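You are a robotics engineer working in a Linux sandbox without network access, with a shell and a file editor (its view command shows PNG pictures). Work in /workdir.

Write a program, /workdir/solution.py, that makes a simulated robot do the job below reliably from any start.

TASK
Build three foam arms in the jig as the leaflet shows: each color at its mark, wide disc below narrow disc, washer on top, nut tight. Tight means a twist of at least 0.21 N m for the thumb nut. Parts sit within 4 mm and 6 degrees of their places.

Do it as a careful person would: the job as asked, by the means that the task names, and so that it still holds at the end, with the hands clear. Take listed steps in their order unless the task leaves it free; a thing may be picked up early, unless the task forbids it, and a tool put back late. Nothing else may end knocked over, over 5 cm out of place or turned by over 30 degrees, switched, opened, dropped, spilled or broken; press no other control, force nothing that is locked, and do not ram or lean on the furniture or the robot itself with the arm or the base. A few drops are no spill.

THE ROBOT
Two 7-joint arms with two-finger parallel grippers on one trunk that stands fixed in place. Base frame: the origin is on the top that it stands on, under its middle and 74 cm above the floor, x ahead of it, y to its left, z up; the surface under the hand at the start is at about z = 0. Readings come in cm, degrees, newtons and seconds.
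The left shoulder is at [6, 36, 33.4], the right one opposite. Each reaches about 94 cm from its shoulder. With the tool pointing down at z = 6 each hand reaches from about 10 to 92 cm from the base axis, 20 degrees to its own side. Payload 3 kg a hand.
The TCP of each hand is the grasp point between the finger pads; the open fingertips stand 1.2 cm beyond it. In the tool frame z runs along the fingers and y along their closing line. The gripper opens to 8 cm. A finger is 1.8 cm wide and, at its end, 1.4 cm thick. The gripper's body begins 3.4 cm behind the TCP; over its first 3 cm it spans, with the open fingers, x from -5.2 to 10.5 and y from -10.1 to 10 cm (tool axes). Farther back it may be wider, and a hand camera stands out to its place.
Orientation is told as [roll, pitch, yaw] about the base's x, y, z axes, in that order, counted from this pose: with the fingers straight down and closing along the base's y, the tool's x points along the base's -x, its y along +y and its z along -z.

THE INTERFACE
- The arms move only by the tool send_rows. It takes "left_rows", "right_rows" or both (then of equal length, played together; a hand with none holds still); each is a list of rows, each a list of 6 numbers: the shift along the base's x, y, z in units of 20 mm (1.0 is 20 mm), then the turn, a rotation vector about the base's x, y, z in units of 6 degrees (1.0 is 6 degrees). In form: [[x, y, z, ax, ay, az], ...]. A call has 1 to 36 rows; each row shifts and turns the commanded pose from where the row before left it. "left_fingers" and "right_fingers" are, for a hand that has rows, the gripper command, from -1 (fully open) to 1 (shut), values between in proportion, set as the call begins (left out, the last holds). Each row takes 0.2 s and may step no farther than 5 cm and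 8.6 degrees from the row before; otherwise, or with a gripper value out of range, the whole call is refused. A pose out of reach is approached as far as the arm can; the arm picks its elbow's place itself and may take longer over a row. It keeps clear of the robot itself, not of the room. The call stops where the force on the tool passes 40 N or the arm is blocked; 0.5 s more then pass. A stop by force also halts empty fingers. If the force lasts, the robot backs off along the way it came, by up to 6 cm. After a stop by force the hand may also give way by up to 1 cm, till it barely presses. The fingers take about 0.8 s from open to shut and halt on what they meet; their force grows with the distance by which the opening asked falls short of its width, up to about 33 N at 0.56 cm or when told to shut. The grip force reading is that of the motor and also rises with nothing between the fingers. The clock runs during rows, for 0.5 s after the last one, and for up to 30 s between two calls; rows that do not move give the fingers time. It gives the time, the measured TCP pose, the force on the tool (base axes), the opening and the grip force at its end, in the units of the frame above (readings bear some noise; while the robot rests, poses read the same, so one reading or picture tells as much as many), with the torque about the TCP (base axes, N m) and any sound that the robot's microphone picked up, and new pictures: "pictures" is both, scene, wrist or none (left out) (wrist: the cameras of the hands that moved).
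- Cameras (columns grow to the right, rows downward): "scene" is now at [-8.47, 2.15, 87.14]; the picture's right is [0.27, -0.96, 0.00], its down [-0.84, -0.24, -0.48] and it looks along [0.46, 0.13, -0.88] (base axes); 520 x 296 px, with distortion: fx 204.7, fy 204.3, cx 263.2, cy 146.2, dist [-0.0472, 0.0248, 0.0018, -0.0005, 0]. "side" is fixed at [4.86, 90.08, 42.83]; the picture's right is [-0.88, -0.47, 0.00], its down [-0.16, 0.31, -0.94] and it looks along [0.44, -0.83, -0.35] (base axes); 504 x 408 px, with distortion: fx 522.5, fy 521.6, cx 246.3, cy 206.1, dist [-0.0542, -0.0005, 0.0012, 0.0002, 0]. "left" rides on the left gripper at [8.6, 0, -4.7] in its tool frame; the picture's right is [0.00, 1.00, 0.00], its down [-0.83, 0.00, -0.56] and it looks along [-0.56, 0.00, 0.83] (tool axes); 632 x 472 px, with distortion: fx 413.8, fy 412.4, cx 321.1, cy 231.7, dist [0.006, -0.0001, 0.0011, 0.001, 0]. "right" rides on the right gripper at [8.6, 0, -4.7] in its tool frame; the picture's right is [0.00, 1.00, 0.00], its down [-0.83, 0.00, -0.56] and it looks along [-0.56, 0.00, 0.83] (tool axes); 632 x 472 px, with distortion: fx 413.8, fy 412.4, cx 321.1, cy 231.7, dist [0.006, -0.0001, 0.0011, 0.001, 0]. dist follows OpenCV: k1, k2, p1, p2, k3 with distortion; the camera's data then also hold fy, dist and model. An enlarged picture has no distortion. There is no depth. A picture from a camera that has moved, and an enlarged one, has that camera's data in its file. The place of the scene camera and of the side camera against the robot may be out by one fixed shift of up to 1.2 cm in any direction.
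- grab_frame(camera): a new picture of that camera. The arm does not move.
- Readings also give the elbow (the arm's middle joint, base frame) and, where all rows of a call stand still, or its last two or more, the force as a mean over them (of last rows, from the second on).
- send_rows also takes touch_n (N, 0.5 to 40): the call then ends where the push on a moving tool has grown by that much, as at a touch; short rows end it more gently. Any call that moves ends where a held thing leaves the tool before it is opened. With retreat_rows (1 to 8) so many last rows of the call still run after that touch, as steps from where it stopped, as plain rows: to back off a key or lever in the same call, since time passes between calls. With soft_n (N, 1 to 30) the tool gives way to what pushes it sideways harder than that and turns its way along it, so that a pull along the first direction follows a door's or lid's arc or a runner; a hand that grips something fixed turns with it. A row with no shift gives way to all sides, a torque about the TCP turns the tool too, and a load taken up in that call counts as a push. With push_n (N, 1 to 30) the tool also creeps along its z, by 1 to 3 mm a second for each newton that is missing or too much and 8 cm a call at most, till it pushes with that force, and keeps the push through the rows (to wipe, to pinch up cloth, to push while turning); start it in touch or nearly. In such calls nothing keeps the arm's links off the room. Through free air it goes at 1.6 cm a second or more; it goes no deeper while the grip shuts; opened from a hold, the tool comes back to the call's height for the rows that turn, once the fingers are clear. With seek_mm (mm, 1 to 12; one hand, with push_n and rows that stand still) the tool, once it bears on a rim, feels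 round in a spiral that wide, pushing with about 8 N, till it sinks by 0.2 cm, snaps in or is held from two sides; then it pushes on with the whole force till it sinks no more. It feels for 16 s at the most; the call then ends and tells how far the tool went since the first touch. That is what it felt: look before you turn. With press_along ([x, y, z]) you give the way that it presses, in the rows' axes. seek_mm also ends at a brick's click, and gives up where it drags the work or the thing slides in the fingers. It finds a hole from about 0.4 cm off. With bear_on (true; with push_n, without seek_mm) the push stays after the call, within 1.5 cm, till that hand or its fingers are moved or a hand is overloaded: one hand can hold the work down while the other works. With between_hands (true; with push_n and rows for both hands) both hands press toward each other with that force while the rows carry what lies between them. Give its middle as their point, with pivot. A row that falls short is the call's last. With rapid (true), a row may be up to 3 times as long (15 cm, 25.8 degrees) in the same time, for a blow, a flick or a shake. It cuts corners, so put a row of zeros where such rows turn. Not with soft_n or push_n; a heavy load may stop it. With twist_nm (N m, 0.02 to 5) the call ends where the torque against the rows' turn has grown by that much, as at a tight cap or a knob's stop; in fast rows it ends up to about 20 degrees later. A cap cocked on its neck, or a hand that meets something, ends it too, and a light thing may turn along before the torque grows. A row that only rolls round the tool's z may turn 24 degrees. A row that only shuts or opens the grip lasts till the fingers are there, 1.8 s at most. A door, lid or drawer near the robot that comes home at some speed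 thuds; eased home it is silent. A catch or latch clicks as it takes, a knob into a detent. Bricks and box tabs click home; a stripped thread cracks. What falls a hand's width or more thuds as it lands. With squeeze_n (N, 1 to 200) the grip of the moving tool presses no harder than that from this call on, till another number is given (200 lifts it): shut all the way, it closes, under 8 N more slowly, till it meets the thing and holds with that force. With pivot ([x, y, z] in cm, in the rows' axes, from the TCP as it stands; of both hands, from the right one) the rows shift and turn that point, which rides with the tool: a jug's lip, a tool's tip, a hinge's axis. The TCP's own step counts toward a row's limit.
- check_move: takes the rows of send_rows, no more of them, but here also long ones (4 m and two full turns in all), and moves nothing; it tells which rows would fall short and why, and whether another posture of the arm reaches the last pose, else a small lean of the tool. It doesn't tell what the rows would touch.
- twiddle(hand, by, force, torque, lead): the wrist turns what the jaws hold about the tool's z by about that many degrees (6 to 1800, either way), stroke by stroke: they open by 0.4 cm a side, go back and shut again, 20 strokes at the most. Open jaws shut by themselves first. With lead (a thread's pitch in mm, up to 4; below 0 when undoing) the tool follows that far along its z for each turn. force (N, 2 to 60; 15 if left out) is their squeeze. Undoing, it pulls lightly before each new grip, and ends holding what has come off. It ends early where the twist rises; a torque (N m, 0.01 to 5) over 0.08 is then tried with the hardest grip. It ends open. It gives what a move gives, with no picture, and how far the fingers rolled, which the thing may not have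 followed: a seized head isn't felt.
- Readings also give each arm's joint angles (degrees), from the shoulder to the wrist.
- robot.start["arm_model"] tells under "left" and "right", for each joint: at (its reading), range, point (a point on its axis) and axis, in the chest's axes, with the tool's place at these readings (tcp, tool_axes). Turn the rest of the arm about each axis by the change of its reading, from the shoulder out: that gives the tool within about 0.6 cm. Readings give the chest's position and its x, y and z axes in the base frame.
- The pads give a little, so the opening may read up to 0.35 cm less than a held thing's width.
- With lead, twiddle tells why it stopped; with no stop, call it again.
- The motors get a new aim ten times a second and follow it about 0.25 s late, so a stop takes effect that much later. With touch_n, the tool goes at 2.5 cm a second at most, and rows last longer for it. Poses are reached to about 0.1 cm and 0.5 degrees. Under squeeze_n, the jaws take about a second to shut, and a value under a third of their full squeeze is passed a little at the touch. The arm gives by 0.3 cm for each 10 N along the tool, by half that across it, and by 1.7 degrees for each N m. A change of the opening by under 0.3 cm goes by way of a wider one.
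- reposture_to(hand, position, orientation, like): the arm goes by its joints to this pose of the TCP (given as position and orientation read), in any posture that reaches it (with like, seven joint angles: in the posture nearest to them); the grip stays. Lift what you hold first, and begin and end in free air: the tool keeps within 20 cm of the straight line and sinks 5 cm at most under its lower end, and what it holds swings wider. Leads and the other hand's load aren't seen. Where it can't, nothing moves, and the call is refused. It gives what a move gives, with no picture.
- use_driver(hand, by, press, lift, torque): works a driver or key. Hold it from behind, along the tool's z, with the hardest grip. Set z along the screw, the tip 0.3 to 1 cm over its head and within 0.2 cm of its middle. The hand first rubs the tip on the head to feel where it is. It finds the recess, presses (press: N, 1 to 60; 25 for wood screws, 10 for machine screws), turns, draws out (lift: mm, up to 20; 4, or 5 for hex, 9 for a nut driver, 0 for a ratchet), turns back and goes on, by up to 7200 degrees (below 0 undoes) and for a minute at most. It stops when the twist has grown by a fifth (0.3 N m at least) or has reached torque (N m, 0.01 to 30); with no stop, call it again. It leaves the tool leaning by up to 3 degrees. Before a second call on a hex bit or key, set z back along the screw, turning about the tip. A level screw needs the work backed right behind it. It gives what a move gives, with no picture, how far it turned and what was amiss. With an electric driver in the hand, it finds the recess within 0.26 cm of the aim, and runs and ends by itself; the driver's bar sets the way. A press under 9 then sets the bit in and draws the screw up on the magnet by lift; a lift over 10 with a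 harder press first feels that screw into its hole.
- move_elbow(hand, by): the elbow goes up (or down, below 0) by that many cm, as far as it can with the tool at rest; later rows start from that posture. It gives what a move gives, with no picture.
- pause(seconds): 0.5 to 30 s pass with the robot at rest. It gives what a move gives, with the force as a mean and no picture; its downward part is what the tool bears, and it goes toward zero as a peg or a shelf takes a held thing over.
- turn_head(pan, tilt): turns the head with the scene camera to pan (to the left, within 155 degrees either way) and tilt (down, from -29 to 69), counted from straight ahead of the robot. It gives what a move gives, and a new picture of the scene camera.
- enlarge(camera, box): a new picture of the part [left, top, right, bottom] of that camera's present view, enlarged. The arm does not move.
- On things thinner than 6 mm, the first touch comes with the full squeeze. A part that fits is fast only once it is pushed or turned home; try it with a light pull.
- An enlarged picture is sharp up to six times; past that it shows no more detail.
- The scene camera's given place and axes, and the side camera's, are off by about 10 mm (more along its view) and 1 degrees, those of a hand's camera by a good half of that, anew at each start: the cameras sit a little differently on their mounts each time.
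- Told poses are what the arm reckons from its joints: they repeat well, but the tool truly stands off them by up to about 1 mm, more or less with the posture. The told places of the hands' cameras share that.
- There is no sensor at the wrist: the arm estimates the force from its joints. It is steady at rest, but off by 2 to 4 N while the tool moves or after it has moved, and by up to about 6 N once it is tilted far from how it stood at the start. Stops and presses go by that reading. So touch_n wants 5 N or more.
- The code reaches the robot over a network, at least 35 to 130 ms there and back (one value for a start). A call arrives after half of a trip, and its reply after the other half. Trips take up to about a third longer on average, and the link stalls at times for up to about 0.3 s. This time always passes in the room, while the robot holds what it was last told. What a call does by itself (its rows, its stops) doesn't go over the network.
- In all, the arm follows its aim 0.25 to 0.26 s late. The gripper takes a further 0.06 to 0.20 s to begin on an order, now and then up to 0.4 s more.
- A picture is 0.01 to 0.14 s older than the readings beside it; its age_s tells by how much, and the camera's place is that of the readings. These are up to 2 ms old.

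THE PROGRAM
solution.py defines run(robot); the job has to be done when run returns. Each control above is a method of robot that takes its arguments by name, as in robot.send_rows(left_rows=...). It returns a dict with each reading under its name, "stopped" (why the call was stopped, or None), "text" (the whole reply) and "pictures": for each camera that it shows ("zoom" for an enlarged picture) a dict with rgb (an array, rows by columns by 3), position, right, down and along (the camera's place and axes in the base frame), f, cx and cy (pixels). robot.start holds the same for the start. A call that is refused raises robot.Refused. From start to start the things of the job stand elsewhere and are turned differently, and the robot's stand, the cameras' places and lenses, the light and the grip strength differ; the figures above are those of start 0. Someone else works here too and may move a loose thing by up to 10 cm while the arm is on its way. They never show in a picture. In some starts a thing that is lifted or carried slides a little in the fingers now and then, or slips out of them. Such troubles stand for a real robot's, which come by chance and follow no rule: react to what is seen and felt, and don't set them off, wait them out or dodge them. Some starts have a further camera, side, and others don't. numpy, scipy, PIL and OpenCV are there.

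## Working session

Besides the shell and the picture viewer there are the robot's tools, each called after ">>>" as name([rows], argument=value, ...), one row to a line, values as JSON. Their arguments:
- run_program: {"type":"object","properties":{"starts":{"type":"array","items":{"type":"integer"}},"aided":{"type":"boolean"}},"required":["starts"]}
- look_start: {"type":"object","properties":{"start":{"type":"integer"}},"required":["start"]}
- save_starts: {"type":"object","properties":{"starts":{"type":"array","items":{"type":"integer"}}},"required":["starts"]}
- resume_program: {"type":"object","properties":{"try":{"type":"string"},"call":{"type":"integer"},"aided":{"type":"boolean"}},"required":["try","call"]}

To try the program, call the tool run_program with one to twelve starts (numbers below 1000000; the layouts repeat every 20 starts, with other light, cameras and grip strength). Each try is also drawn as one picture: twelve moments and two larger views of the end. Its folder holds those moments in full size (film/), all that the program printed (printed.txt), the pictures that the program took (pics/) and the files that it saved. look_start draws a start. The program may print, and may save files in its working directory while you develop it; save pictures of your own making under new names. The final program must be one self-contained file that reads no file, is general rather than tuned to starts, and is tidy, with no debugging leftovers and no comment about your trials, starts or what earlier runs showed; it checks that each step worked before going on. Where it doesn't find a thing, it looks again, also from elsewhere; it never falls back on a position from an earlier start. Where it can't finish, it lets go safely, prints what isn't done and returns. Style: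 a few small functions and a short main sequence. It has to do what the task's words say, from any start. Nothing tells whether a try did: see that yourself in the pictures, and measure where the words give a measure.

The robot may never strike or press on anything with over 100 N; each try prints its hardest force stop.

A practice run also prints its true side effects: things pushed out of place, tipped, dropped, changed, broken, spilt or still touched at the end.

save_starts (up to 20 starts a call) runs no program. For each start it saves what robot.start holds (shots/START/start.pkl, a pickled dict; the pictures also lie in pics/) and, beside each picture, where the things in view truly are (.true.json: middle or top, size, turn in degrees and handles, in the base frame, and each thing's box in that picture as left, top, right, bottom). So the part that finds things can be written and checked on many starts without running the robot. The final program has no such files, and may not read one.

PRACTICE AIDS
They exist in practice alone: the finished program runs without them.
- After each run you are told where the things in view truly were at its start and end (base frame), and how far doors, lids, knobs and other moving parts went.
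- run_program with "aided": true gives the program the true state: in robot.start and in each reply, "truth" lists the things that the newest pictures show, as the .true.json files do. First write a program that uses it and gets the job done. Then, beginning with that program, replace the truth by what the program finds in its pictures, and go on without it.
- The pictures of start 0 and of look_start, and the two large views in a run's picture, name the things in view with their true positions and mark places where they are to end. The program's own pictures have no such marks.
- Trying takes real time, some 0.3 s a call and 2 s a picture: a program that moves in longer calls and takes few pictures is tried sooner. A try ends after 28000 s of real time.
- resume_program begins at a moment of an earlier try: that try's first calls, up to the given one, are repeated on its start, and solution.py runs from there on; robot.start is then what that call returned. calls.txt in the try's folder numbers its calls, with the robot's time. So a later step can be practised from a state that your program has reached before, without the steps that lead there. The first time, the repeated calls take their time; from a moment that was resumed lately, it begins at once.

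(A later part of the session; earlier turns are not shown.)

```bash
cd /workdir && cat src/a_base.py src/d_arm.py src/e_cell.py
```

```text
"""Builds three foam arms in the jig: spindles, wide discs, narrow discs, washers, nuts.

Lengths are in cm and angles in degrees. A pose is a position and a matrix of axes.
"""
import contextlib
import copy
import itertools
from dataclasses import dataclass

import cv2
import numpy as np
from scipy.ndimage import gaussian_filter1d, maximum_filter
from scipy.sparse.csgraph import dijkstra
from scipy.spatial.transform import Rotation

X, Y, UP = np.eye(3)
TOOL_DOWN = np.diag([-1.0, 1.0, -1.0])

# The kit. Heights count from the table; a spindle's stations count from its middle.
BOARD_TOP, PLATE_TOP, SOCKET_TOP, TIP_TOP = 1.2, 2.0, 4.4, 18.0
FLOORS = (  # the jig's plate, the board and the table: top, half depth, half width
    (PLATE_TOP, 4.5, 13.5), (BOARD_TOP, 17, 35), (0, 500, 500))
SOCKET_PITCH, LABEL_X, LEAFLET_LEAN = 9.0, -3.92, 31.0
FOOT, SLEEVE = (0.57, -8.0, -5.2), (1.09, -5.2, 0.5)  # radius, from, to
COLLAR, THREAD = (1.59, 0.5, 0.9), (0.37, 0.9, 7.7)
THREAD_LEAD, NUT_WHEEL = 0.125, 1.0
ROUND = {  # kind: radius, height
    'wide green disc': (2.9, 2.5), 'narrow green disc': (2.4, 2.5),
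    'wide blue disc': (2.6, 2.5), 'narrow blue disc': (2.1, 2.5),
    'wide pink disc': (2.3, 2.5), 'narrow pink disc': (1.8, 2.5),
    'washer': (1.6, 0.8), 'nut': (1.41, 1.4),
}
STEPS = {  # the leaflet's steps in order, with the height of each seated part's middle
    'spindle': 10.0, 'wide {} disc': 12.15, 'narrow {} disc': 14.65, 'washer': 16.3, 'nut': 17.4,
}
COLOURS = ('green', 'blue', 'pink')
CHROMA = {'green': (-0.72, -0.59), 'blue': (-0.72, 0.34), 'pink': (0.66, 0.24), 'grey': (0.0, 0.0)}


class Setback(Exception):
    """A step did not work and may be tried again."""


# ---------------------------------------------------------------- geometry

def unit(v):
    return v / np.maximum(np.linalg.norm(v, axis=-1, keepdims=True), 1e-9)


def turn(vector):
    """The matrix of a rotation vector."""
    return Rotation.from_rotvec(vector, degrees=True).as_matrix()


def turn_of(matrix):
    """The rotation vector of a matrix."""
    return Rotation.from_matrix(matrix).as_rotvec(degrees=True)


def angle(a, b):
    return np.degrees(np.arccos(np.clip(unit(a) @ unit(b), -1, 1)))


def swing(a, b):
    """The least rotation that takes direction a to direction b."""
    return turn(unit(np.cross(a, b)) * angle(a, b))


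def pointing_down(yaw, pitch=0.0):
    """Tool axes; a positive pitch raises the camera's side of the hand."""
    return turn(UP * yaw) @ turn(Y * pitch) @ TOOL_DOWN


# ---------------------------------------------------------------- the arms' shape and reach

PARKED = {  # the right arm waits high up, the left one at the side with its camera on the jig
    'right': (0, -30, 0, 85, 0, 125, 0), 'left': (-1, -67, -49, 131, -16, 108, -100)}
LINKS = np.array([  # spheres: joint, distance along its axis, distance along joint 6's, radius
    (2, 0, 0, 7.3), (3, -6.5, 0, 6.8), (3, 6.5, 0, 6.8), (4, -28, 0, 7), (4, -19, 0, 6.5),
    (4, -10, 6, 5.5), (4, 0, 8, 6), (4, 0, 0, 6.3), (6, -13, 0, 6.3), (6, -7, 0, 6), (6, -2.5, 0, 5.5)])
PALM = np.array(  # spheres in tool axes: x, y, z, radius
    [(x * (1.0 if abs(y) > 8 else 1.5), y, -4.9, 1.8) for x in (-1, 0, 1) for y in np.linspace(-8.4, 8.4, 11)]
    + [(0, y, -7.6, 3.6) for y in np.linspace(-7, 7, 5)]
    + [(-3.7, y, -4.9, 1.8) for y in (-1.5, 0, 1.5)]
    + [(8.3, y, -5.7, 2.7) for y in (-1, 1)] + [(5, 0, -7, 2.6), (10, 0, -8, 3)])
FINGER = np.array([(x, y, z, r) for x in (-0.6, 0.6) for y, z, r in
                   ((0.3, 0.9, 0.3), (1.15, 0.9, 0.3), (0.75, 0.2, 0.7))]
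                  + [(0, 1.1, -1, 1.15), (0, 1.6, -2.5, 1.6)])


def hand_spheres(opening):
    finger = FINGER + [0, opening / 2, 0, 0]
    return np.concatenate([PALM, finger, finger * [1, -1, 1, 1]])


def carried(spheres, places, axes):
    """The centres of spheres given in tool axes, for many tool poses."""
    return places[:, None] + spheres[:, :3] @ axes.transpose(0, 2, 1)


def rotation_vectors(matrices):
    sine = (matrices[:, [2, 0, 1], [1, 2, 0]] - matrices[:, [1, 2, 0], [2, 0, 1]]) / 2
    cosine = (np.trace(matrices, axis1=1, axis2=2) - 1) / 2
    return unit(sine) * np.arctan2(np.linalg.norm(sine, axis=1), cosine)[:, None]


def pose_in(readings, name):
    axes = Rotation.from_euler('xyz', readings[name + '_orientation'], degrees=True).as_matrix()
    return np.array(readings[name + '_position'], float), axes @ TOOL_DOWN


class Arm:
    """One arm's kinematics, and what is known of its hand camera."""

    def __init__(self, start, name):
        model, chest = start['arm_model'][name], np.array(start['chest position'])
        self.name, self.parked = name, np.array(PARKED[name], float)
        self.rest, (self.low, self.high) = np.array(model['at']), np.array(model['range']).T
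        self.points, self.hinges = np.array(model['point']) + chest, unit(np.array(model['axis']))
        self.sense = np.sign(self.hinges[0, 2])  # one arm is the mirror image of the other
        self.tcp, self.tool = np.array(model['tcp']) + chest, np.array(model['tool_axes']).T
        place, axes = pose_in(start, name)
        camera = start['pictures'][name]
        self.lens, self.sight = (camera['position'] - place) @ axes, np.array(camera['along']) @ axes
        self.mount, self.cast, self.jig = np.zeros(6), np.zeros(2), None

    def chain(self, joints):
        """For many postures: the tool's place and axes, and each joint's point and axis."""
        axes, shift = np.tile(np.eye(3), (len(joints), 1, 1)), np.zeros((len(joints), 3))
        points, hinges = [], []
        for point, hinge, bend in zip(self.points, self.hinges, np.radians(joints - self.rest).T):
            points.append(axes @ point + shift)
            hinges.append(axes @ hinge)
            cross, bend = np.cross(np.eye(3), hinge), bend[:, None, None]
            axes = axes @ (np.eye(3) + np.sin(bend) * cross + (1 - np.cos(bend)) * (cross @ cross))
            shift = points[-1] - axes @ point
        return axes @ self.tcp + shift, axes @ self.tool, np.stack(points, 1), np.stack(hinges, 1)

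    def solve(self, places, axes, joints, rounds, ease=0.0):
        """Postures for many poses, and which were reached; `ease` draws joints off their limits."""
        elbow = joints[:, 2]
        for left in range(rounds, 0, -1):
            tcp, tool, points, hinges = self.chain(joints)
            miss = np.c_[places - tcp, 20 * rotation_vectors(axes @ tool.transpose(0, 2, 1))]
            effect = np.concatenate([np.cross(hinges, tcp[:, None] - points), 20 * hinges], 2)
            wish = np.clip(joints, self.low + 25, self.high - 25) - joints
            wish[:, 2] = elbow - joints[:, 2]
            wish = np.radians(wish) * ease * (left > 6)
            rest = miss[:, :, None] - effect.transpose(0, 2, 1) @ wish[:, :, None]
            gram = effect.transpose(0, 2, 1) @ effect + 2 * np.eye(6)
            step = wish + (effect @ np.linalg.solve(gram, rest))[:, :, 0]
            step *= 0.4 / np.maximum(abs(step).max(1, keepdims=True), 0.4)
            joints = np.clip(joints + np.degrees(step), self.low + 2, self.high - 2)
        return joints, np.linalg.norm(miss, axis=1) < 0.05

    def seeds(self, places, twists):
        """Elbow-up postures that face the places, with given twists of elbow, forearm and wrist."""
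        away = places - self.points[0]
        joints = np.tile([0.0, 10, 0, 125, 0, 55, 0], (len(places), 1))
        joints[:, 2::2] = twists
        joints[:, 0] = np.degrees(np.arctan2(away[:, 1], away[:, 0])) * self.sense - twists[:, 0]
        return joints

    def links(self, joints):
        _, _, points, hinges = self.chain(joints)
        joint = LINKS[:, 0].astype(int)
        offsets = hinges[:, joint] * LINKS[:, 1:2] + hinges[:, 5:6] * LINKS[:, 2:3]
        return points[:, joint] + self.sense * offsets

    def strain(self, joints):
        """A cost for postures near a limit, reaching across or with a twisted elbow."""
        margin = np.minimum(joints - self.low, self.high - joints)
        across = np.maximum(joints[:, 0] - 30, 0)
        twist = np.where(abs(joints[:, 2]) < 75, abs(joints[:, 2]), np.inf)
        return ((np.maximum(18 - margin, 0) ** 2).sum(1) + across + twist) / 25


# ---------------------------------------------------------------- room to move

AMPLE = 9.0


def box(frame, middle, half):
    return frame.point(*middle), frame.axes, np.array(half, float), False


def post(middle, radius, half_height, axes=np.eye(3)):
    return np.array(middle, float), axes, np.array([radius, radius, half_height]), True


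def solids_of(part):
    return [post(part.centre + part.axis * (low + high) / 2, radius, (high - low) / 2, part.axes)
            for radius, low, high in part.sections()]


def floors(jig):
    return [box(jig, (-1, 0, top - 50), (half_x, half_y, 50)) for top, half_x, half_y in FLOORS]


def fixtures(jig, leaflet):
    """The sockets, the leaflet, and the walls ahead and to the right with room to spare."""
    panel = leaflet.point(0, 0, 0.5) + leaflet.axes @ LEAFLET_AXES @ [6, 0, 14.7]
    return [box(jig, (0, y, 0), (1.45, 1.45, SOCKET_TOP)) for y in SOCKETS] + [
        (panel, leaflet.axes @ LEAFLET_AXES, np.array([6.2, 21.3, 15.8]), False),
        box(leaflet, (14, 0, 0), (6, 21.3, 13)),
        box(jig, (88, 0, 0), (50, 500, 500)), box(jig, (0, -116, 0), (500, 50, 500))]


def cradle(spindle):
    """The two bars of the rack under a spindle that lies in it."""
    frame = Frame(spindle.centre * [1, 1, 0], np.degrees(np.arctan2(spindle.axis[1], spindle.axis[0])))
    return [box(frame, (station, 0, 0), (0.9, 3.3, 4.0)) for station in (-6.7, 4.5)]


def gaps(solids, centres, radii):
    """For each set of spheres, its least distance from the solids, as far as that matters."""
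    least = np.full(len(centres), AMPLE)
    low, high = centres.min((0, 1)), centres.max((0, 1))
    for middle, axes, half, is_round in solids:
        if np.linalg.norm(middle.clip(low, high) - middle) > np.linalg.norm(half) + radii.max() + AMPLE:
            continue
        x, y, z = np.moveaxis(abs((centres - middle) @ axes), -1, 0)
        over = np.array([np.hypot(x, y) - half[0], z - half[2]] if is_round
                        else [x - half[0], y - half[1], z - half[2]])
        distance = np.sqrt((np.maximum(over, 0) ** 2).sum(0)) + np.minimum(over.max(0), 0)
        least = np.minimum(least, (distance - radii).min(-1))
    return least


# ---------------------------------------------------------------- the robot and what it knows

STILL = [0.0] * 6
HOVER = 24.0


class Cell:
    """The robot, with one arm at work and the other parked, and the things around it."""

    def __init__(self, robot):
        self.robot, self.now = robot, robot.start
        self.arms = [Arm(robot.start, name) for name in ('right', 'left')]
        self.jig = Frame(np.array([36.0, 15, 0]), 0.0)  # until seen: the walls as near as may be
        self.leaflet, self.slots, self.marks = None, [], {}
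        self.outlook = None  # the whole view of the parked left hand
        self.loose, self.stacks, self.held = [], {colour: [] for colour in COLOURS}, None
        self.tried = []  # the routes of all grasps so far
        self.begun = None  # the colour and step for which a part was last picked up
        self.random = np.random.default_rng(0)

    def reading(self, name):
        return self.now[f'{self.arm.name}_{name}']

    def pose(self):
        return pose_in(self.now, self.arm.name)

    def joints(self):
        return np.array(self.reading('joint angles'), float)

    def call(self, control, **arguments):
        try:
            self.now = getattr(self.robot, control)(**arguments)
        except self.robot.Refused as refusal:
            raise Setback(f'{control} was refused: {refusal}') from None
        if self.held and self.reading('grip_width') < width_of(self.held.kind) - 0.8:
            kind, self.held = self.held.kind, None
            raise Setback(f'the {kind} slipped out of the fingers')

    def rows(self, rows, opening=None, **options):
        if opening is not None:
            options[self.arm.name + '_fingers'] = 1 - min(opening, 8) / 4
        options[self.arm.name + '_rows'] = [[float(value) for value in row] for row in rows]
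        self.call('send_rows', **options)

    def move(self, place, axes, step=4.8, **options):
        """Goes straight toward a pose."""
        here, now = self.pose()
        shift, rotation = place - here, turn_of(axes @ now.T)
        count = min(int(max(np.linalg.norm(shift) / step, np.linalg.norm(rotation) / 8)) + 1, 36)
        self.rows([np.r_[shift / 2, rotation / 6] / count] * count, **options)

    def go(self, place, axes, **options):
        """Goes straight to a pose, and checks that the hand got there."""
        self.move(place, axes, **options)
        (here, now), stopped = self.pose(), self.now['stopped']
        if (np.linalg.norm(place - here) > (0.3 if stopped else 0.8)
                or np.linalg.norm(turn_of(axes @ now.T)) > 3):
            raise Setback(f'the hand fell short of its aim ({stopped or "no stop"})')

    def grip(self, opening, squeeze=200):
        self.rows([STILL], opening, squeeze_n=squeeze)

    def look(self):
        """A picture of the hand camera, with the fingers masked unless they hold a spindle."""
        picture = self.robot.grab_frame(camera=self.arm.name)['pictures'][self.arm.name]
        return self.view_of(picture)

    def enlarge(self, view, point, radius):
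        """An enlarged picture of what lies within a radius of a point in the present view."""
        reply = self.robot.enlarge(camera=self.arm.name, box=view.area(point, radius))
        return self.view_of(reply['pictures']['zoom'])

    def look_across(self, point, radius):
        """An enlarged picture of a point over the jig, by the camera of the parked left hand."""
        reply = self.robot.enlarge(camera='left', box=self.outlook.area(point, radius))
        return View(reply['pictures']['zoom'], self.outlook.mount, self.outlook.cast)

    def view_of(self, picture):
        view, (place, axes) = View(picture, self.arm.mount, self.arm.cast), self.pose()
        finger = np.array([(x, self.reading('grip_width') / 2 + y, z) for x in (-1.2, 1.2)
                           for y, z in ((-0.2, 1.4), (1.7, 1.4), (-0.2, -3.4), (4, -3.4))])
        for side in () if self.held and self.held.kind == 'spindle' else (-1, 1):
            view.hide(place + finger * [1, side, 1] @ axes.T)
        return view

    def seated(self, colour, step):
        """The part of a step as it should sit, where the working arm reckons the jig to be."""
        jig = self.arm.jig or self.jig
        return Part(step.format(colour), jig.point(0, self.marks[colour], STEPS[step]), jig.axes)

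    def obstacles(self, arm, but=None):
        """What an arm must keep clear of, floors aside; `but` is a loose part or a stack's colour."""
        leaflets = [self.leaflet] if self.leaflet else [
            Frame(self.jig.point(17, y, 0), self.jig.yaw) for y in (-25, 5)]
        parts = [part for part in self.loose if part is not but] + [
            self.seated(colour, step) for colour in COLOURS if colour != but for step in self.stacks[colour]]
        other, = (each for each in self.arms if each is not arm)
        (links,), ((tcp,), (tool,), _, _) = other.links(other.parked[None]), other.chain(other.parked[None])
        return ([solid for leaflet in leaflets for solid in fixtures(self.jig, leaflet)]
                + [solid for slot in self.slots for solid in cradle(slot)]
                + [solid for part in parts for solid in solids_of(part)]
                + [post(each.points[0] * [1, 1, 0], 10.2, 42) for each in self.arms]
                + [post((0, 0, 0), 5, 90), post(other.points[0], 7.5, 13.5, turn(X * 90))]
                + [post(tcp - 5 * tool[:, 2], 11, 7, tool)]
                + [post(centre, radius, radius) for centre, radius in zip(links, LINKS[:, 3])])


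def width_of(kind):
    return 2 * (SLEEVE[0] if kind == 'spindle' else ROUND[kind][0])


# ---------------------------------------------------------------- choosing and making a way

@dataclass(eq=False)
class Route:
    """Tool axes and places: the arm travels to the first stop and goes on by straight moves."""
    cost: float
    axes: np.ndarray
    stops: list
    joints: np.ndarray = None
    arm: Arm = None


def hand_gaps(solids, routes, spheres):
    """For each route, the hand's least distance from the solids along it."""
    stops = np.array([route.stops for route in routes])
    stops = np.concatenate([stops] + [stops[:, 1:] + share * (stops[:, :-1] - stops[:, 1:])
                                      for share in (0.2, 0.5)], 1)
    axes = np.repeat([route.axes for route in routes], stops.shape[1], 0)
    centres = carried(spheres, stops.reshape(-1, 3), axes)
    return gaps(solids, centres, spheres[:, 3]).reshape(len(routes), -1).min(1)


def best_posture(cell, arm, routes, costs, solids, wound):
    """The cheapest of the routes that an arm can follow, with its posture at the first stop."""
    far_back = (arm.low[6] + arm.high[6]) / 2 - arm.sense * 140
    forearms = (0,) if routes[0].axes[2, 2] < -0.5 else (0, -110, 110)
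    twists = list(itertools.product((0, 35, -35), forearms, [far_back] if wound else (-150, -45, 60)))
    which = np.repeat(np.arange(len(routes)), len(twists))
    axes, costs = np.array([route.axes for route in routes])[which], costs[which]
    stops = np.array([route.stops for route in routes])[which].transpose(1, 0, 2)
    joints = arm.seeds(stops[-1], np.tile(twists, (len(routes), 1)))
    joints, _ = arm.solve(stops[-1], axes, joints, 35, ease=0.3)
    worst = np.zeros(len(which))
    for places in [*stops[:0:-1], *np.linspace(stops[1 % len(stops)], stops[0], 4)[1:]]:
        joints, reached = arm.solve(places, axes, joints, 5)
        gap = np.where(reached, gaps(solids, arm.links(joints), LINKS[:, 3]), -1)
        worst = np.maximum(worst, np.where(gap > 0, arm.strain(joints) + np.maximum(3 - gap, 0), np.inf))
    costs = costs + worst + (abs(joints - cell.joints()).max(1) / 150 if arm is cell.arm else 1.5)
    if wound:
        costs[abs(joints[:, 6] - far_back) > 9] = np.inf
    best = costs.argmin()
    route = routes[which[best]]
    return Route(costs[best], route.axes, route.stops, joints[best], arm)


def choose(cell, routes, opening, arms, but=None, wound=False):
    """The cheapest route that one of the arms can follow without touching anything, or None.

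    `wound` asks for the wrist to be turned far back, ready to tighten a nut.
    """
    routes = sorted(routes, key=lambda route: route.cost)
    best, spheres = Route(np.inf, None, None), hand_spheres(opening)
    touchable = floors(cell.jig) + [solid for step in cell.stacks.get(but, [])
                                    for solid in solids_of(cell.seated(but, step))]
    for first in range(0, len(routes), 48):
        if routes[first].cost + 2.5 > best.cost:
            break
        batch = routes[first:first + 48]
        batch = list(itertools.compress(batch, hand_gaps(touchable, batch, spheres) > 0.1))
        for arm in arms if batch else ():
            solids = cell.obstacles(arm, but)
            gap = hand_gaps(solids, batch, spheres)
            costs = np.array([route.cost for route in batch]) + 3 * np.maximum(1.0 - gap, 0)
            clear = gap > 0.1
            if clear.any():
                found = best_posture(cell, arm, list(itertools.compress(batch, clear)), costs[clear],
                                     solids + floors(cell.jig), wound)
                best = min(best, found, key=lambda route: route.cost)
    return best if best.arm else None


def clearances(cell, solids, joints):
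    """For many postures of the working arm: the tool's place, and the gap round arm, hand and load."""
    spheres = hand_spheres(8)
    if cell.held:
        load = cell.held.surface(16)
        spheres = np.r_[spheres, np.c_[load, np.full(len(load), 0.6)]]
    places, axes = cell.arm.chain(joints)[:2]
    return places, np.minimum(gaps(solids, carried(spheres, places, axes), spheres[:, 3]),
                              gaps(solids, cell.arm.links(joints), LINKS[:, 3]))


def can_swing(cell, solids, start, goal):
    """Whether the joints may go straight between two postures."""
    places, gap = clearances(cell, solids, np.linspace(start, goal, int(abs(goal - start).max() / 5) + 5))
    stray = np.linalg.norm(places - np.linspace(places[0], places[-1], len(places)), axis=1).max()
    sag, at_ends = min(places[[0, -1], 2]) - places[:, 2].min(), min(gap[[0, -1]])
    return gap.min() > min(2.5, at_ends / 2, at_ends - 0.3) and stray < 16 and sag < 3.5


def waypoints(cell, solids, start, goal):
    """Free postures above and around the straight way between two others."""
    between = np.linspace(start, goal, 7).repeat(16, 0)
    places, axes = cell.arm.chain(between)[:2]
    places[:, 2] = np.maximum(places[:, 2], HOVER) + cell.random.uniform(3, 22, len(places))
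    places[:, :2] += cell.random.normal(0, 5, (len(places), 2))
    joints = cell.arm.solve(places, axes, between + cell.random.normal(0, 6, between.shape), 8)[0]
    return joints[clearances(cell, solids, joints)[1] > 3]


def way_to(cell, goal):
    """Postures that lead to a goal, by way of others where the straight way is not clear."""
    start, solids = cell.joints(), cell.obstacles(cell.arm) + floors(cell.jig)
    if can_swing(cell, solids, start, goal):
        return [goal]
    nodes = np.r_[[start, goal], waypoints(cell, solids, start, goal)]
    lengths, known = (abs(nodes[:, None] - nodes).max(2) + 40) ** 1.3, set()
    lengths[0, 1] = lengths[1, 0] = np.inf
    for _ in range(300):
        distance, onward = dijkstra(lengths, indices=1, return_predecessors=True)
        if np.isinf(distance[0]):
            break
        way = [0]
        while way[-1] != 1:
            way.append(onward[way[-1]])
        for a, b in set(zip(way, way[1:])) - known:
            if not can_swing(cell, solids, nodes[a], nodes[b]):
                lengths[a, b] = lengths[b, a] = np.inf
                break
            known.add((a, b))
        else:
            return nodes[way[1:]]
    raise Setback('no clear way was found')


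def travel(cell, arm, goal):
    """Takes an arm to a posture, after parking the other one."""
    if arm is not cell.arm:
        travel(cell, cell.arm, cell.arm.parked)
        cell.arm = arm
    if abs(goal - cell.joints()).max() < 1:
        return
    for joints in way_to(cell, goal):
        (place,), (axes,) = arm.chain(joints[None])[:2]
        orientation = Rotation.from_matrix(axes @ TOOL_DOWN).as_euler('xyz', degrees=True)
        try:
            cell.call('reposture_to', hand=arm.name, position=place.tolist(),
                      orientation=orientation.tolist(), like=joints.tolist())
        except Setback:
            here, axes = cell.pose()
            cell.move(here + 5 * unit(cell.jig.point(0, 0, 45) - here), axes)
            raise
        if np.linalg.norm(cell.pose()[0] - place) > 1.5:
            raise Setback(f'the arm was held up: {cell.now["stopped"]}')


def rise(cell):
    """Lifts the hand straight up, clear of the parts or as far as the arm reaches."""
    place, axes = cell.pose()
    if place[2] < HOVER - 1:
        places = np.linspace(np.r_[place[:2], HOVER], place, 8)
        reached = cell.arm.solve(places, axes[None], np.tile(cell.joints(), (8, 1)), 12)[1]
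        cell.move(places[reached.argmax()], axes)
```

```bash
cd /workdir && cat src/b_vision.py src/c_things.py
```

```text
# ---------------------------------------------------------------- pictures and edge fits

class View:
    """A picture with its camera. `mount` corrects the told camera pose, in camera axes."""

    def __init__(self, picture, mount, cast):
        self.rgb = np.float32(picture['rgb'])
        self.told = (np.array(picture['position'], float),
                     np.array([picture['right'], picture['down'], picture['along']], float).T)
        self.focal = np.array([picture['f'], picture.get('fy', picture['f'])])
        self.middle = np.array([picture['cx'], picture['cy']])
        self.dist = picture.get('dist', np.zeros(5))
        self.cast = cast
        self.hidden = np.zeros(self.rgb.shape[:2], np.uint8)
        self.set_mount(mount)

    def set_mount(self, mount):
        (place, axes), self.mount = self.told, mount
        self.eye, self.axes = place + axes @ mount[:3], axes @ turn(mount[3:6])

    def project(self, points):
        local = (points - self.eye) @ self.axes
        flat = np.clip(local[..., :2] / np.maximum(local[..., 2:], 0.1), -3, 3)
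        x, y = flat[..., 0], flat[..., 1]
        k1, k2, p1, p2 = self.dist[:4]
        r2 = np.minimum(x * x + y * y, 1.5)
        gain = 1 + r2 * (k1 + r2 * k2) + 2 * (p1 * y + p2 * x)
        return np.stack([x * gain + p2 * r2, y * gain + p1 * r2], -1) * self.focal + self.middle

    def on_level(self, point, z):
        """The point on the same line of sight at another height."""
        return self.eye + (point - self.eye) * (z - self.eye[2]) / (point[2] - self.eye[2])

    def hide(self, points):
        cv2.fillConvexPoly(self.hidden, cv2.convexHull(np.int32(self.project(points))), 1)

    def scale(self, point):
        """Pixels per cm at a point."""
        return self.focal[0] / max((point - self.eye) @ self.axes[:, 2], 1.0)

    def area(self, point, radius):
        """The part of the picture, in its own proportions, that holds a ball round a point."""
        size = np.array(self.hidden.shape[::-1])
        half = np.clip(radius * self.scale(point) / size[1], 1 / 10, 1 / 2) * size
        middle = np.clip(self.project(point), half, size - half)
        return [int(round(edge)) for edge in (*(middle - half), *(middle + half))]

    def shows(self, pixels):
        """Which pixels lie in the picture and not behind the fingers."""
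        column, row = np.moveaxis(np.int32(np.round(pixels)), -1, 0)
        height, width = self.hidden.shape
        inside = (column > 1) & (column < width - 2) & (row > 1) & (row < height - 2)
        return inside & (self.hidden[row * inside, column * inside] == 0)

    def sample(self, pixels, image=None):
        grid = np.float32(pixels).reshape(-1, pixels.shape[-2], 2)
        image = self.rgb if image is None else image
        values = cv2.remap(image, grid, None, cv2.INTER_LINEAR, borderMode=cv2.BORDER_REPLICATE)
        return values.reshape(pixels.shape[:-1] + image.shape[2:])

    def chroma(self, rgb):
        """Log red and log blue against green, less the camera's colour cast."""
        log = np.log(rgb + 6)
        return log[..., [0, 2]] - log[..., 1:2] - self.cast


CONTRAST = np.float32([[0.33, 0.34, 0.33], [0.9, -0.9, 0], [0, -0.9, 0.9]]).T


def edge_profiles(view, pixels, normals, reach):
    """Edge strength at steps of half a pixel across an outline."""
    steps = np.arange(-np.ceil(reach) - 3, np.ceil(reach) + 3.1, 0.5)
    tangents = normals[:, ::-1] * [1, -1]
    across = pixels[:, None] + steps[:, None] * normals[:, None]
    rgb = np.mean([view.sample(across + side * tangents[:, None]) for side in (-1.5, 0, 1.5)], 0)
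    slope = gaussian_filter1d(rgb @ CONTRAST, 2.0, axis=1, order=1, mode='nearest')
    return steps, 2 * np.linalg.norm(slope, axis=2) / (rgb.mean((1, 2))[:, None] + 15)


def find_edges(view, points, tangents, reach):
    """For outline points: the pixel of the edge next to each, its normal and its strength."""
    pixels = view.project(points)
    normals = unit(view.project(points + 0.01 * tangents) - pixels)[:, ::-1] * [1, -1]
    reach = max(reach * view.scale(points.mean(0)), 1.5)
    steps, strength = edge_profiles(view, pixels, normals, reach)
    before, here, after = strength[:, :-2], strength[:, 1:-1], strength[:, 2:]
    steps = steps[1:-1]
    peaks = (here >= before) & (here > after) & (np.abs(steps) <= reach)
    merit = peaks * np.sqrt(here) * np.exp(-0.7 * (steps / reach) ** 2)
    best = np.arange(len(points)), merit.argmax(1)
    bend = np.minimum(before[best] - 2 * here[best] + after[best], -1e-9)
    offset = steps[best[1]] + np.clip(0.25 * (before[best] - after[best]) / bend, -0.25, 0.25)
    found = pixels + offset[:, None] * normals
    return found, normals, here[best] * peaks[best] * view.shows(found)


def fit(views, outline, guess, spread, reaches):
    """Moves a model until its outline lies on the pictures' edges.

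    outline(values, view) gives points, tangents and how well each can be seen. `spread`
    is how far each value may be from the guess, `reaches` how far each pass seeks edges.
    Returns the values and, for each view, the share of the outline that lies on an edge.
    """
    guess, spread = np.array(guess, float), np.array(spread, float)
    values, nudges = guess.copy(), np.diag(spread * 1e-3)
    for reach in reaches:
        slopes, misses, weights, slacks, shares = [], [], [], [], []
        for view in views:
            points, tangents, plain = outline(values, view)
            pixels = view.project(points)
            use = (plain > 0) & view.shows(pixels)
            if use.sum() < 8:
                shares.append(0.0)
                continue
            found, normals, strength = find_edges(view, points[use], tangents[use], reach)
            scale = view.scale(points[use].mean(0))
            moved = [view.project(outline(values + nudge, view)[0][use]) for nudge in nudges]
            slopes.append(((moved - pixels[use]) * normals).sum(2).T * 1e3)
            misses.append(((found - pixels[use]) * normals).sum(1))
            weights.append(np.clip(strength / 0.04, 0, 1) ** 2 * plain[use])
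            slacks.append(np.full(use.sum(), max(0.3 * reach * scale, 0.6)))
            shares.append(weights[-1] @ (abs(misses[-1]) < 0.7 + 0.025 * scale) / plain[use].sum())
        if not slopes:
            break
        slope, miss, weight, slack = map(np.concatenate, (slopes, misses, weights, slacks))
        step = np.zeros(len(values))
        for _ in range(6):
            trust = weight / (1 + ((miss - slope @ step) / slack) ** 2) ** 2 / (2 * slack) ** 2
            step = np.linalg.solve(slope.T * trust @ slope + np.eye(len(values)),
                                   slope.T * trust @ miss + (guess - values) / spread)
        values = values + step * spread
    return values, shares


def segment(start, end, count):
    """Points and tangents along a straight edge, short of its ends."""
    start, end = np.array(start, float), np.array(end, float)
    points = start + np.linspace(0.1, 0.9, count)[:, None] * (end - start)
    return points, np.tile(unit(end - start), (count, 1))


def rectangle(x, y, z, half_x, half_y, count):
    corners = [(x + a * half_x, y + b * half_y, z) for a, b in ((1, 1), (-1, 1), (-1, -1), (1, -1))]
    return [segment(corners[i - 1], corners[i], count) for i in range(4)]


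def joined(pieces):
    return tuple(map(np.concatenate, zip(*pieces)))


def ground_plan(view, middle, half_x, half_y, step, yaw=0.0):
    """Grid points on a level plane, and the picture's colour at each."""
    along_x, along_y = np.meshgrid(np.arange(-half_x, half_x + 1e-6, step),
                                   np.arange(-half_y, half_y + 1e-6, step), indexing='ij')
    points = middle + np.dstack([along_x, along_y, 0 * along_x]) @ turn(UP * yaw).T
    return points, view.sample(view.project(points))


# ---------------------------------------------------------------- the jig and the leaflet

@dataclass
class Frame:
    """A place on the table with a heading."""
    origin: np.ndarray
    yaw: float

    @property
    def axes(self):
        return turn(UP * self.yaw)

    def point(self, x, y, z):
        return self.origin + self.axes @ [x, y, z]


SOCKETS = (SOCKET_PITCH, 0.0, -SOCKET_PITCH)
JIG_EDGES = joined(rectangle(-1, 0, PLATE_TOP - 0.1, 4.5, 13.5, 20) + [
    edge for y in SOCKETS for edge in
    rectangle(0, y, SOCKET_TOP, 1.45, 1.45, 10) + rectangle(LABEL_X, y, PLATE_TOP, 1.02, 2.98, 10)])
LEAFLET_AXES = turn(Y * LEAFLET_LEAN)
LEAFLET_EDGES = joined([segment((0, -21, 0.5), (0, 21, 0.5), 30)] + [
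    segment((0, y, 0.5), (0, y, 0.5) + 22 * LEAFLET_AXES[:, 2], 40) for y in (-21, 21)])


def placed(edges, origin, yaw):
    points, tangents = (part @ turn(UP * yaw).T for part in edges)
    return points + origin, tangents, np.ones(len(points))


def spot_jig(view):
    """The rough place of the middle socket, by the grey plate with three labels, or None."""
    step = 0.25
    x, y = np.meshgrid(np.arange(-8, 8.1, step), np.arange(-15, 15.1, step), indexing='ij')
    label = (abs(x - LABEL_X) < 1) & (abs((y + 4.5) % SOCKET_PITCH - 4.5) < 3)
    pattern = np.float32(label | (abs(x + 1) > 4.5) | (abs(y) > 13.5))
    ahead = view.on_level(view.eye + view.axes[:, 2], PLATE_TOP)
    best, jig = 0.65, None
    for yaw in range(-40, 41, 4):
        points, rgb = ground_plan(view, ahead, 28, 36, step, yaw)
        chroma = view.chroma(cv2.blur(rgb, (3, 3)))
        vivid = np.where(np.linalg.norm(chroma, axis=2) > 0.55, 0.45, chroma @ [1, -1])
        match = cv2.matchTemplate(np.float32(vivid), pattern, cv2.TM_CCOEFF_NORMED)
        row, column = np.unravel_index(match.argmax(), match.shape)
        if match.max() > best:
            middle = points[row + x.shape[0] // 2, column + x.shape[1] // 2]
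            best, jig = match.max(), Frame(middle * [1, 1, 0], yaw)
    return jig


def fit_jig(views, jig, mount, spreads, reaches):
    """Fits the camera's mount and the jig's pose, each within its spread; also gives the worst share."""
    def outline(values, view):
        view.set_mount(values[:6])
        return placed(JIG_EDGES, values[6:9], values[9])

    values, shares = fit(views, outline, np.r_[mount, jig.origin, jig.yaw],
                         np.r_[[spreads[0]] * 6, spreads[1] * np.array([1, 1, 0.03, 3])], reaches)
    for view in views:
        view.set_mount(values[:6])
    return Frame(values[6:9], values[9]), values[:6], min(shares)


def fit_mount(views, jig, random):
    """The jig and the camera's mount that agree with views from several sides."""
    reaches = (3, 3, 2, 2, 1.5, 1, 1, 0.7, 0.4, 0.2, 0.2, 0.1, 0.1, 0.05)
    for spread in np.linspace(0, 1.5, 25):
        shift = random.normal(0, spread, 3)
        guess = Frame(jig.origin + views[0].told[1] @ shift * [1, 1, 0], jig.yaw)
        found, mount, _ = fit_jig(views, guess, np.r_[shift, 0, 0, 0], (1, 1), reaches)
        if all(fit_jig([view], found, mount, (0.05, 0.05), NEAR_SEARCH[2:])[2] > 0.6 for view in views):
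            return found, mount
    raise Setback('the jig was not made out clearly')


def patch_chroma(view, jig, x, y, half_x, half_y):
    rgb = ground_plan(view, jig.point(x, y, PLATE_TOP), half_x, half_y, 0.2, jig.yaw)[1]
    return np.median(view.chroma(rgb), (0, 1))


def colour_cast(view, jig):
    """The camera's colour cast, from the bluish grey of the jig's plate."""
    return view.cast + patch_chroma(view, jig, 0, 0, 3, 13) - [-0.035, 0.05]


def read_marks(view, jig):
    """For each colour, how far along the jig the socket at its label lies."""
    def colour_at(y):
        seen = patch_chroma(view, jig, LABEL_X, y, 0.8, 2.6)
        return max(COLOURS, key=lambda colour: unit(np.array(CHROMA[colour])) @ seen)

    return {colour_at(y): y for y in SOCKETS}


def fit_leaflet(views, jig):
    """The middle of the leaflet's lower edge, sought behind the board."""
    def outline(values, _):
        return placed(LEAFLET_EDGES, [*values[:2], 0], values[2])

    fits = [fit(views, outline, [*jig.point(17.8, y, 0)[:2], jig.yaw], [1, 2, 2], (1.2, 0.8, 0.4, 0.2))
            for y in np.arange(-9, 10, 1.5)]
    (x, y, yaw), _ = max(fits, key=lambda found: sum(found[1]))
    return Frame(np.array([x, y, 0]), yaw)


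# ---------------------------------------------------------------- the parts and their outlines

@dataclass(eq=False)
class Part:
    """A part's z runs along its hole; a spindle's runs from its foot to its tip."""
    kind: str
    centre: np.ndarray
    axes: np.ndarray
    share: float = 0.0

    @property
    def axis(self):
        return self.axes[:, 2]

    @property
    def tilt(self):
        return min(angle(self.axis, UP), angle(self.axis, -UP))

    def moved(self, shift, rotation):
        return Part(self.kind, self.centre + shift, turn(rotation) @ self.axes)

    def out_of(self, place, axes):
        """The part in base axes, if it was given in those of a pose."""
        return Part(self.kind, place + axes @ self.centre, axes @ self.axes, self.share)

    def into(self, place, axes):
        return self.out_of(-place @ axes, axes.T)

    def sections(self):
        """The part as cylinders: radius, from, to."""
        if self.kind == 'spindle':
            return [FOOT, SLEEVE, COLLAR, THREAD]
        radius, height = ROUND[self.kind]
        return [(radius, -height / 2, height / 2)]

    def surface(self, every=4):
        return self.centre + np.concatenate([
            radius * CIRCLE[::every] + UP * z for radius, low, high in self.sections()
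            for z in np.linspace(low, high, int(high - low) + 2)]) @ self.axes.T

    def bottom(self):
        return self.surface()[:, 2].min()


CIRCLE = np.array([[np.cos(a), np.sin(a), 0] for a in np.arange(64) * np.pi / 32])


def rim(eye, radius, z, outward, every=1, weight=1.0):
    """The circle at one end of a cylinder about z; `outward` is the way that its face looks."""
    ring = CIRCLE[::every]
    facing = ((eye[2] - z) * outward > 0) | (ring @ eye > radius)
    return radius * ring + UP * z, ring[:, [1, 0, 2]] * [-1, 1, 0], facing * weight


def flanks(eye, radius, low, high, count, weight=1.0):
    """The two straight sides of a cylinder about z."""
    distance = max(np.hypot(*eye[:2]), 1e-6)
    limb = np.arccos(min(radius / distance, 1)) * np.array([-1, 1]) + np.arctan2(eye[1], eye[0])
    plain = np.full(count, weight * (distance > 1.5 * radius))
    return [(*segment((x, y, low), (x, y, high), count), plain)
            for x, y in zip(radius * np.cos(limb), radius * np.sin(limb))]


def behind(points, eye, radius, z):
    """Which points a disc at height z hides from the eye."""
    share = (z - points[:, 2]) / (eye[2] - points[:, 2] + 1e-9)
    crossing = points[:, :2] + share[:, None] * (eye[:2] - points[:, :2])
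    return (share > 1e-3) & (share < 1) & (np.linalg.norm(crossing, axis=1) < radius + 0.05)


def round_outline(kind, eye):
    """Both rims, the sides and the hole; seen from above, the lower edges fade into shadow."""
    radius, height = ROUND[kind]
    way = np.copysign(1, eye[2])
    depth, bore, sunk = (NUT_WHEEL, 0.47, 0) if kind == 'nut' else (height, 0.44, 0.1)
    near, far = way * height / 2, way * (height / 2 - depth)
    open_to_eye = abs(eye[2] - near) > 0.55 * np.hypot(*eye[:2])
    faint = (0.6 if 'disc' in kind else 0.3) if open_to_eye else 1
    return joined([rim(eye, radius, near, way), rim(eye, radius, far, -way, 1, faint),
                   rim(eye, bore, near - way * sunk, way, 2, 0.7 * open_to_eye)]
                  + flanks(eye, radius, far, near, 14, faint * (0.7 if open_to_eye else 2)))


def foot_edges(eye):
    """The long edges and the end of a spindle's square foot."""
    half, low, high = FOOT
    pieces = []
    for a, b in ((X, Y), (Y, -X), (-X, -Y), (-Y, X)):
        corner, seen = half * (a + b), (eye @ a > half, eye @ b > half)
        pieces.append((*segment(corner + UP * low, corner + UP * high, 8), np.full(8, 0.7 * any(seen))))
        pieces.append((*segment(corner + UP * low, half * (a - b) + UP * low, 4), np.full(4, 0.7 * seen[0])))
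    return pieces


def spindle_outline(eye):
    points, tangents, plain = joined(
        flanks(eye, *SLEEVE, 20) + flanks(eye, *THREAD, 20) + foot_edges(eye)
        + [rim(eye, SLEEVE[0], SLEEVE[1], -1, 2), rim(eye, COLLAR[0], COLLAR[1], -1, 2),
           rim(eye, COLLAR[0], COLLAR[2], 1, 2), rim(eye, 0.3, 8.0, 1, 8)])
    for radius, z in ((COLLAR[0], COLLAR[1]), (COLLAR[0], COLLAR[2]), SLEEVE[:2]):
        plain[behind(points, eye, radius, z)] = 0
    return points, tangents, plain


def outline_of(part, view):
    eye = (view.eye - part.centre) @ part.axes
    points, tangents, plain = (spindle_outline(eye) if part.kind == 'spindle'
                               else round_outline(part.kind, eye))
    return points @ part.axes.T + part.centre, tangents @ part.axes.T, plain


WIDE_SEARCH, NEAR_SEARCH = (0.8, 0.5, 0.3, 0.15, 0.08), (0.35, 0.25, 0.15, 0.08, 0.05)


def fit_part(view, part, shifts, turns, reaches):
    """Fits a part that may shift by about the given vectors and turn by the given turns."""
    shifts, turns = np.reshape(shifts, (-1, 3)), np.reshape(turns, (-1, 3))

    def posed(values):
        return part.moved(values[:len(shifts)] @ shifts, values[len(shifts):] @ turns)

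    count = len(shifts) + len(turns)
    values, shares = fit([view], lambda values, _: outline_of(posed(values), view),
                         np.zeros(count), np.ones(count), reaches)
    fitted = posed(values)
    fitted.share = shares[0]
    return fitted


def best_of(parts):
    return max(parts, key=lambda part: part.share)


def polished(view, part, shift, tilt):
    """A doubtful fit, or the best of those begun at random around it."""
    random = np.random.default_rng(0)
    for _ in range(16):
        if not 0.35 < part.share < 0.88 or not has_colour(view, part):
            break
        shifts, turns = shift * np.eye(3), tilt * part.axes.T[:2]
        trial = part.moved(random.normal(size=3) @ shifts, random.normal(size=2) @ turns)
        part = best_of([part, fit_part(view, trial, shifts, turns, WIDE_SEARCH[1:])])
    return part


# ---------------------------------------------------------------- finding loose parts

PLAN_STEP, PLAN_LEVEL = 0.2, 2.4
LEVEL_SHIFTS = 0.6 * np.array([X, Y])


def hue_of(kind):
    return kind.split()[1] if 'disc' in kind else 'grey'


def likeness(view, rgb, kind):
    """How much colours look like a kind of part, up to a constant."""
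    off = np.linalg.norm(view.chroma(rgb) - CHROMA[hue_of(kind)], axis=-1)
    if 'disc' in kind:
        return np.float32(np.exp(-0.5 * (off / 0.25) ** 2))
    light = np.log(rgb.mean(-1) + 6) * (-1 if kind == 'nut' else 1)
    return np.float32(0.6 * np.exp(-0.5 * (off / 0.14) ** 2) + 0.8 * light)


def shifted(plan, offset):
    shift = np.float32([[1, 0, -offset[1] / PLAN_STEP], [0, 1, -offset[0] / PLAN_STEP]])
    return cv2.warpAffine(plan, shift, plan.shape[::-1], borderMode=cv2.BORDER_REPLICATE)


def peaks(response, least, most):
    top = np.flatnonzero((response == maximum_filter(response, 15)) & (response > least))
    return top[np.argsort(-response.flat[top])][:most]


def blobs(like, usable, radius):
    """Where in a ground plan a patch of some size stands out all round."""
    inner = cv2.GaussianBlur(cv2.morphologyEx(like, cv2.MORPH_CLOSE, np.ones((7, 7))), (0, 0), 2.5)
    outer = np.sort([shifted(like, way * (radius + 0.9)) for way in CIRCLE[::4]], 0)[8:15].mean(0)
    return peaks(cv2.GaussianBlur(inner - outer, (0, 0), 2) * usable, 0.16, 14)


def bars(like, usable):
    """Where in a ground plan a bar like a spindle's sleeve stands out, and along which way."""
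    ways, responses = CIRCLE[:32:2], []
    for way in ways:
        along = np.mean([shifted(like, way * t) for t in np.linspace(-2.4, 2.4, 7)], 0)
        beside = [shifted(along, np.cross(UP, way) * t) for t in (-1.9, 1.9, -0.6, 0.6)]
        responses.append(np.minimum(*beside[2:]) - np.maximum(*beside[:2]))
    response = cv2.GaussianBlur(np.max(responses, 0), (0, 0), 2) * usable
    return [(at, ways[np.argmax(responses, 0).flat[at]]) for at in peaks(response, 0.25, 8)]


def resting(view, kind, point, axes, level):
    """A part on the line of sight through a point, with its lowest point at a level."""
    height = level - Part(kind, np.zeros(3), axes).bottom()
    return Part(kind, view.on_level(point, height), axes)


def has_colour(view, part):
    """Whether the part's face has the colour of its kind, and is dark or light as it should be."""
    radius, low, high = SLEEVE if part.kind == 'spindle' else part.sections()[0]
    middle = part.centre + part.axis * (low + high) / 2
    inner, outer = (view.sample(view.project(middle + CIRCLE * size))
                    for size in (0.6 * radius, radius + 1.2))
    off = np.linalg.norm(np.median(view.chroma(inner), 0) - CHROMA[hue_of(part.kind)])
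    if part.kind in ('washer', 'nut'):
        return off < 0.2 and (np.median(inner) < np.median(outer)) == (part.kind == 'nut')
    return off < (0.25 if part.kind == 'spindle' else 0.35)


def levels_near(jig, point):
    """The heights of the floors that a part seen at a point may lie on."""
    x, y, _ = abs((point - jig.point(-1, 0, 0)) @ jig.axes)
    return {next(top for top, half_x, half_y in FLOORS if x < half_x + slack and y < half_y + slack)
            for slack in (-1, 2)}


def fit_round(view, kind, point, levels):
    """The pose that best explains a blob: flat if that fits, else leaning or on its side."""
    flat = best_of([fit_part(view, resting(view, kind, point, np.eye(3), level),
                             LEVEL_SHIFTS, [], WIDE_SEARCH) for level in levels])
    if flat.share > (0.9 if len(levels) > 1 else 0.78):  # away from an edge, parts seldom lean
        return flat
    leans = ([np.eye(3)] + [turn(way * lean) for way in CIRCLE[::8] for lean in (25, 50)]
             + [turn(way * 90) for way in CIRCLE[:32:8]])
    fits = [fit_part(view, resting(view, kind, point, axes, 0.5), np.diag([0.6, 0.6, 0.5]),
                     15 * axes.T[:2], WIDE_SEARCH) for axes in leans]
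    tilted = best_of([polished(view, part, 0.35, 12) for part in sorted(fits, key=lambda part: -part.share)[:2]])
    return tilted if tilted.share > max(flat.share + 0.06, 0.75) else flat


def lying_axes(way):
    """A spindle's axes as it lies in the rack, on a flat of its foot."""
    return np.array([np.cross(UP, way), UP, way]).T


def fit_spindle(view, point, way):
    """The pose of a lying spindle whose sleeve is seen at a point, running roughly one way."""
    sleeve, fits = view.on_level(point, 3.2), []
    for yaw in (0, 12, -12, 24, -24):
        along = turn(UP * yaw) @ way
        fits += [fit_part(view, Part('spindle', sleeve + ahead * to_tip, lying_axes(to_tip)),
                          0.6 * np.eye(3), [6 * UP, 3 * np.cross(UP, along)], (1.0,) + WIDE_SEARCH)
                 for to_tip in (along, -along) for ahead in (1.5, 2.5, 3.5, 4.5)]
        if best_of(fits).share > 0.75:
            break
    return polished(view, best_of(fits), 0.3, 2)


def sightings(view, is_free):
    """Guesses at what lies in a picture: a kind, a point and, for a spindle, its direction."""
    points, rgb = ground_plan(view, view.on_level(view.eye + view.axes[:, 2], PLAN_LEVEL), 28, 36, PLAN_STEP)
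    usable = view.shows(view.project(points)) & is_free(points)
    points = points.reshape(-1, 3)

    def like(kind):
        return cv2.GaussianBlur(likeness(view, rgb, kind), (0, 0), 0.8)

    for kind in [f'wide {colour} disc' for colour in COLOURS]:
        yield from ((kind, points[at], None) for at in blobs(like(kind), usable, ROUND[kind][0]))
    yield from (('spindle', points[at], way) for at, way in bars(like('spindle'), usable))
    for kind in ('washer', 'nut'):
        yield from ((kind, points[at], None) for at in blobs(like(kind), usable, ROUND[kind][0]))


def identify(view, jig, kind, point, way):
    """The part at a sighting in an enlarged picture, or None."""
    if kind == 'spindle':
        part = fit_spindle(view, point, way)
    else:
        part = best_of([fit_round(view, name, point, levels_near(jig, point))
                        for name in {kind, kind.replace('wide', 'narrow')}])
    return part if part.share > 0.68 and has_colour(view, part) else None
```

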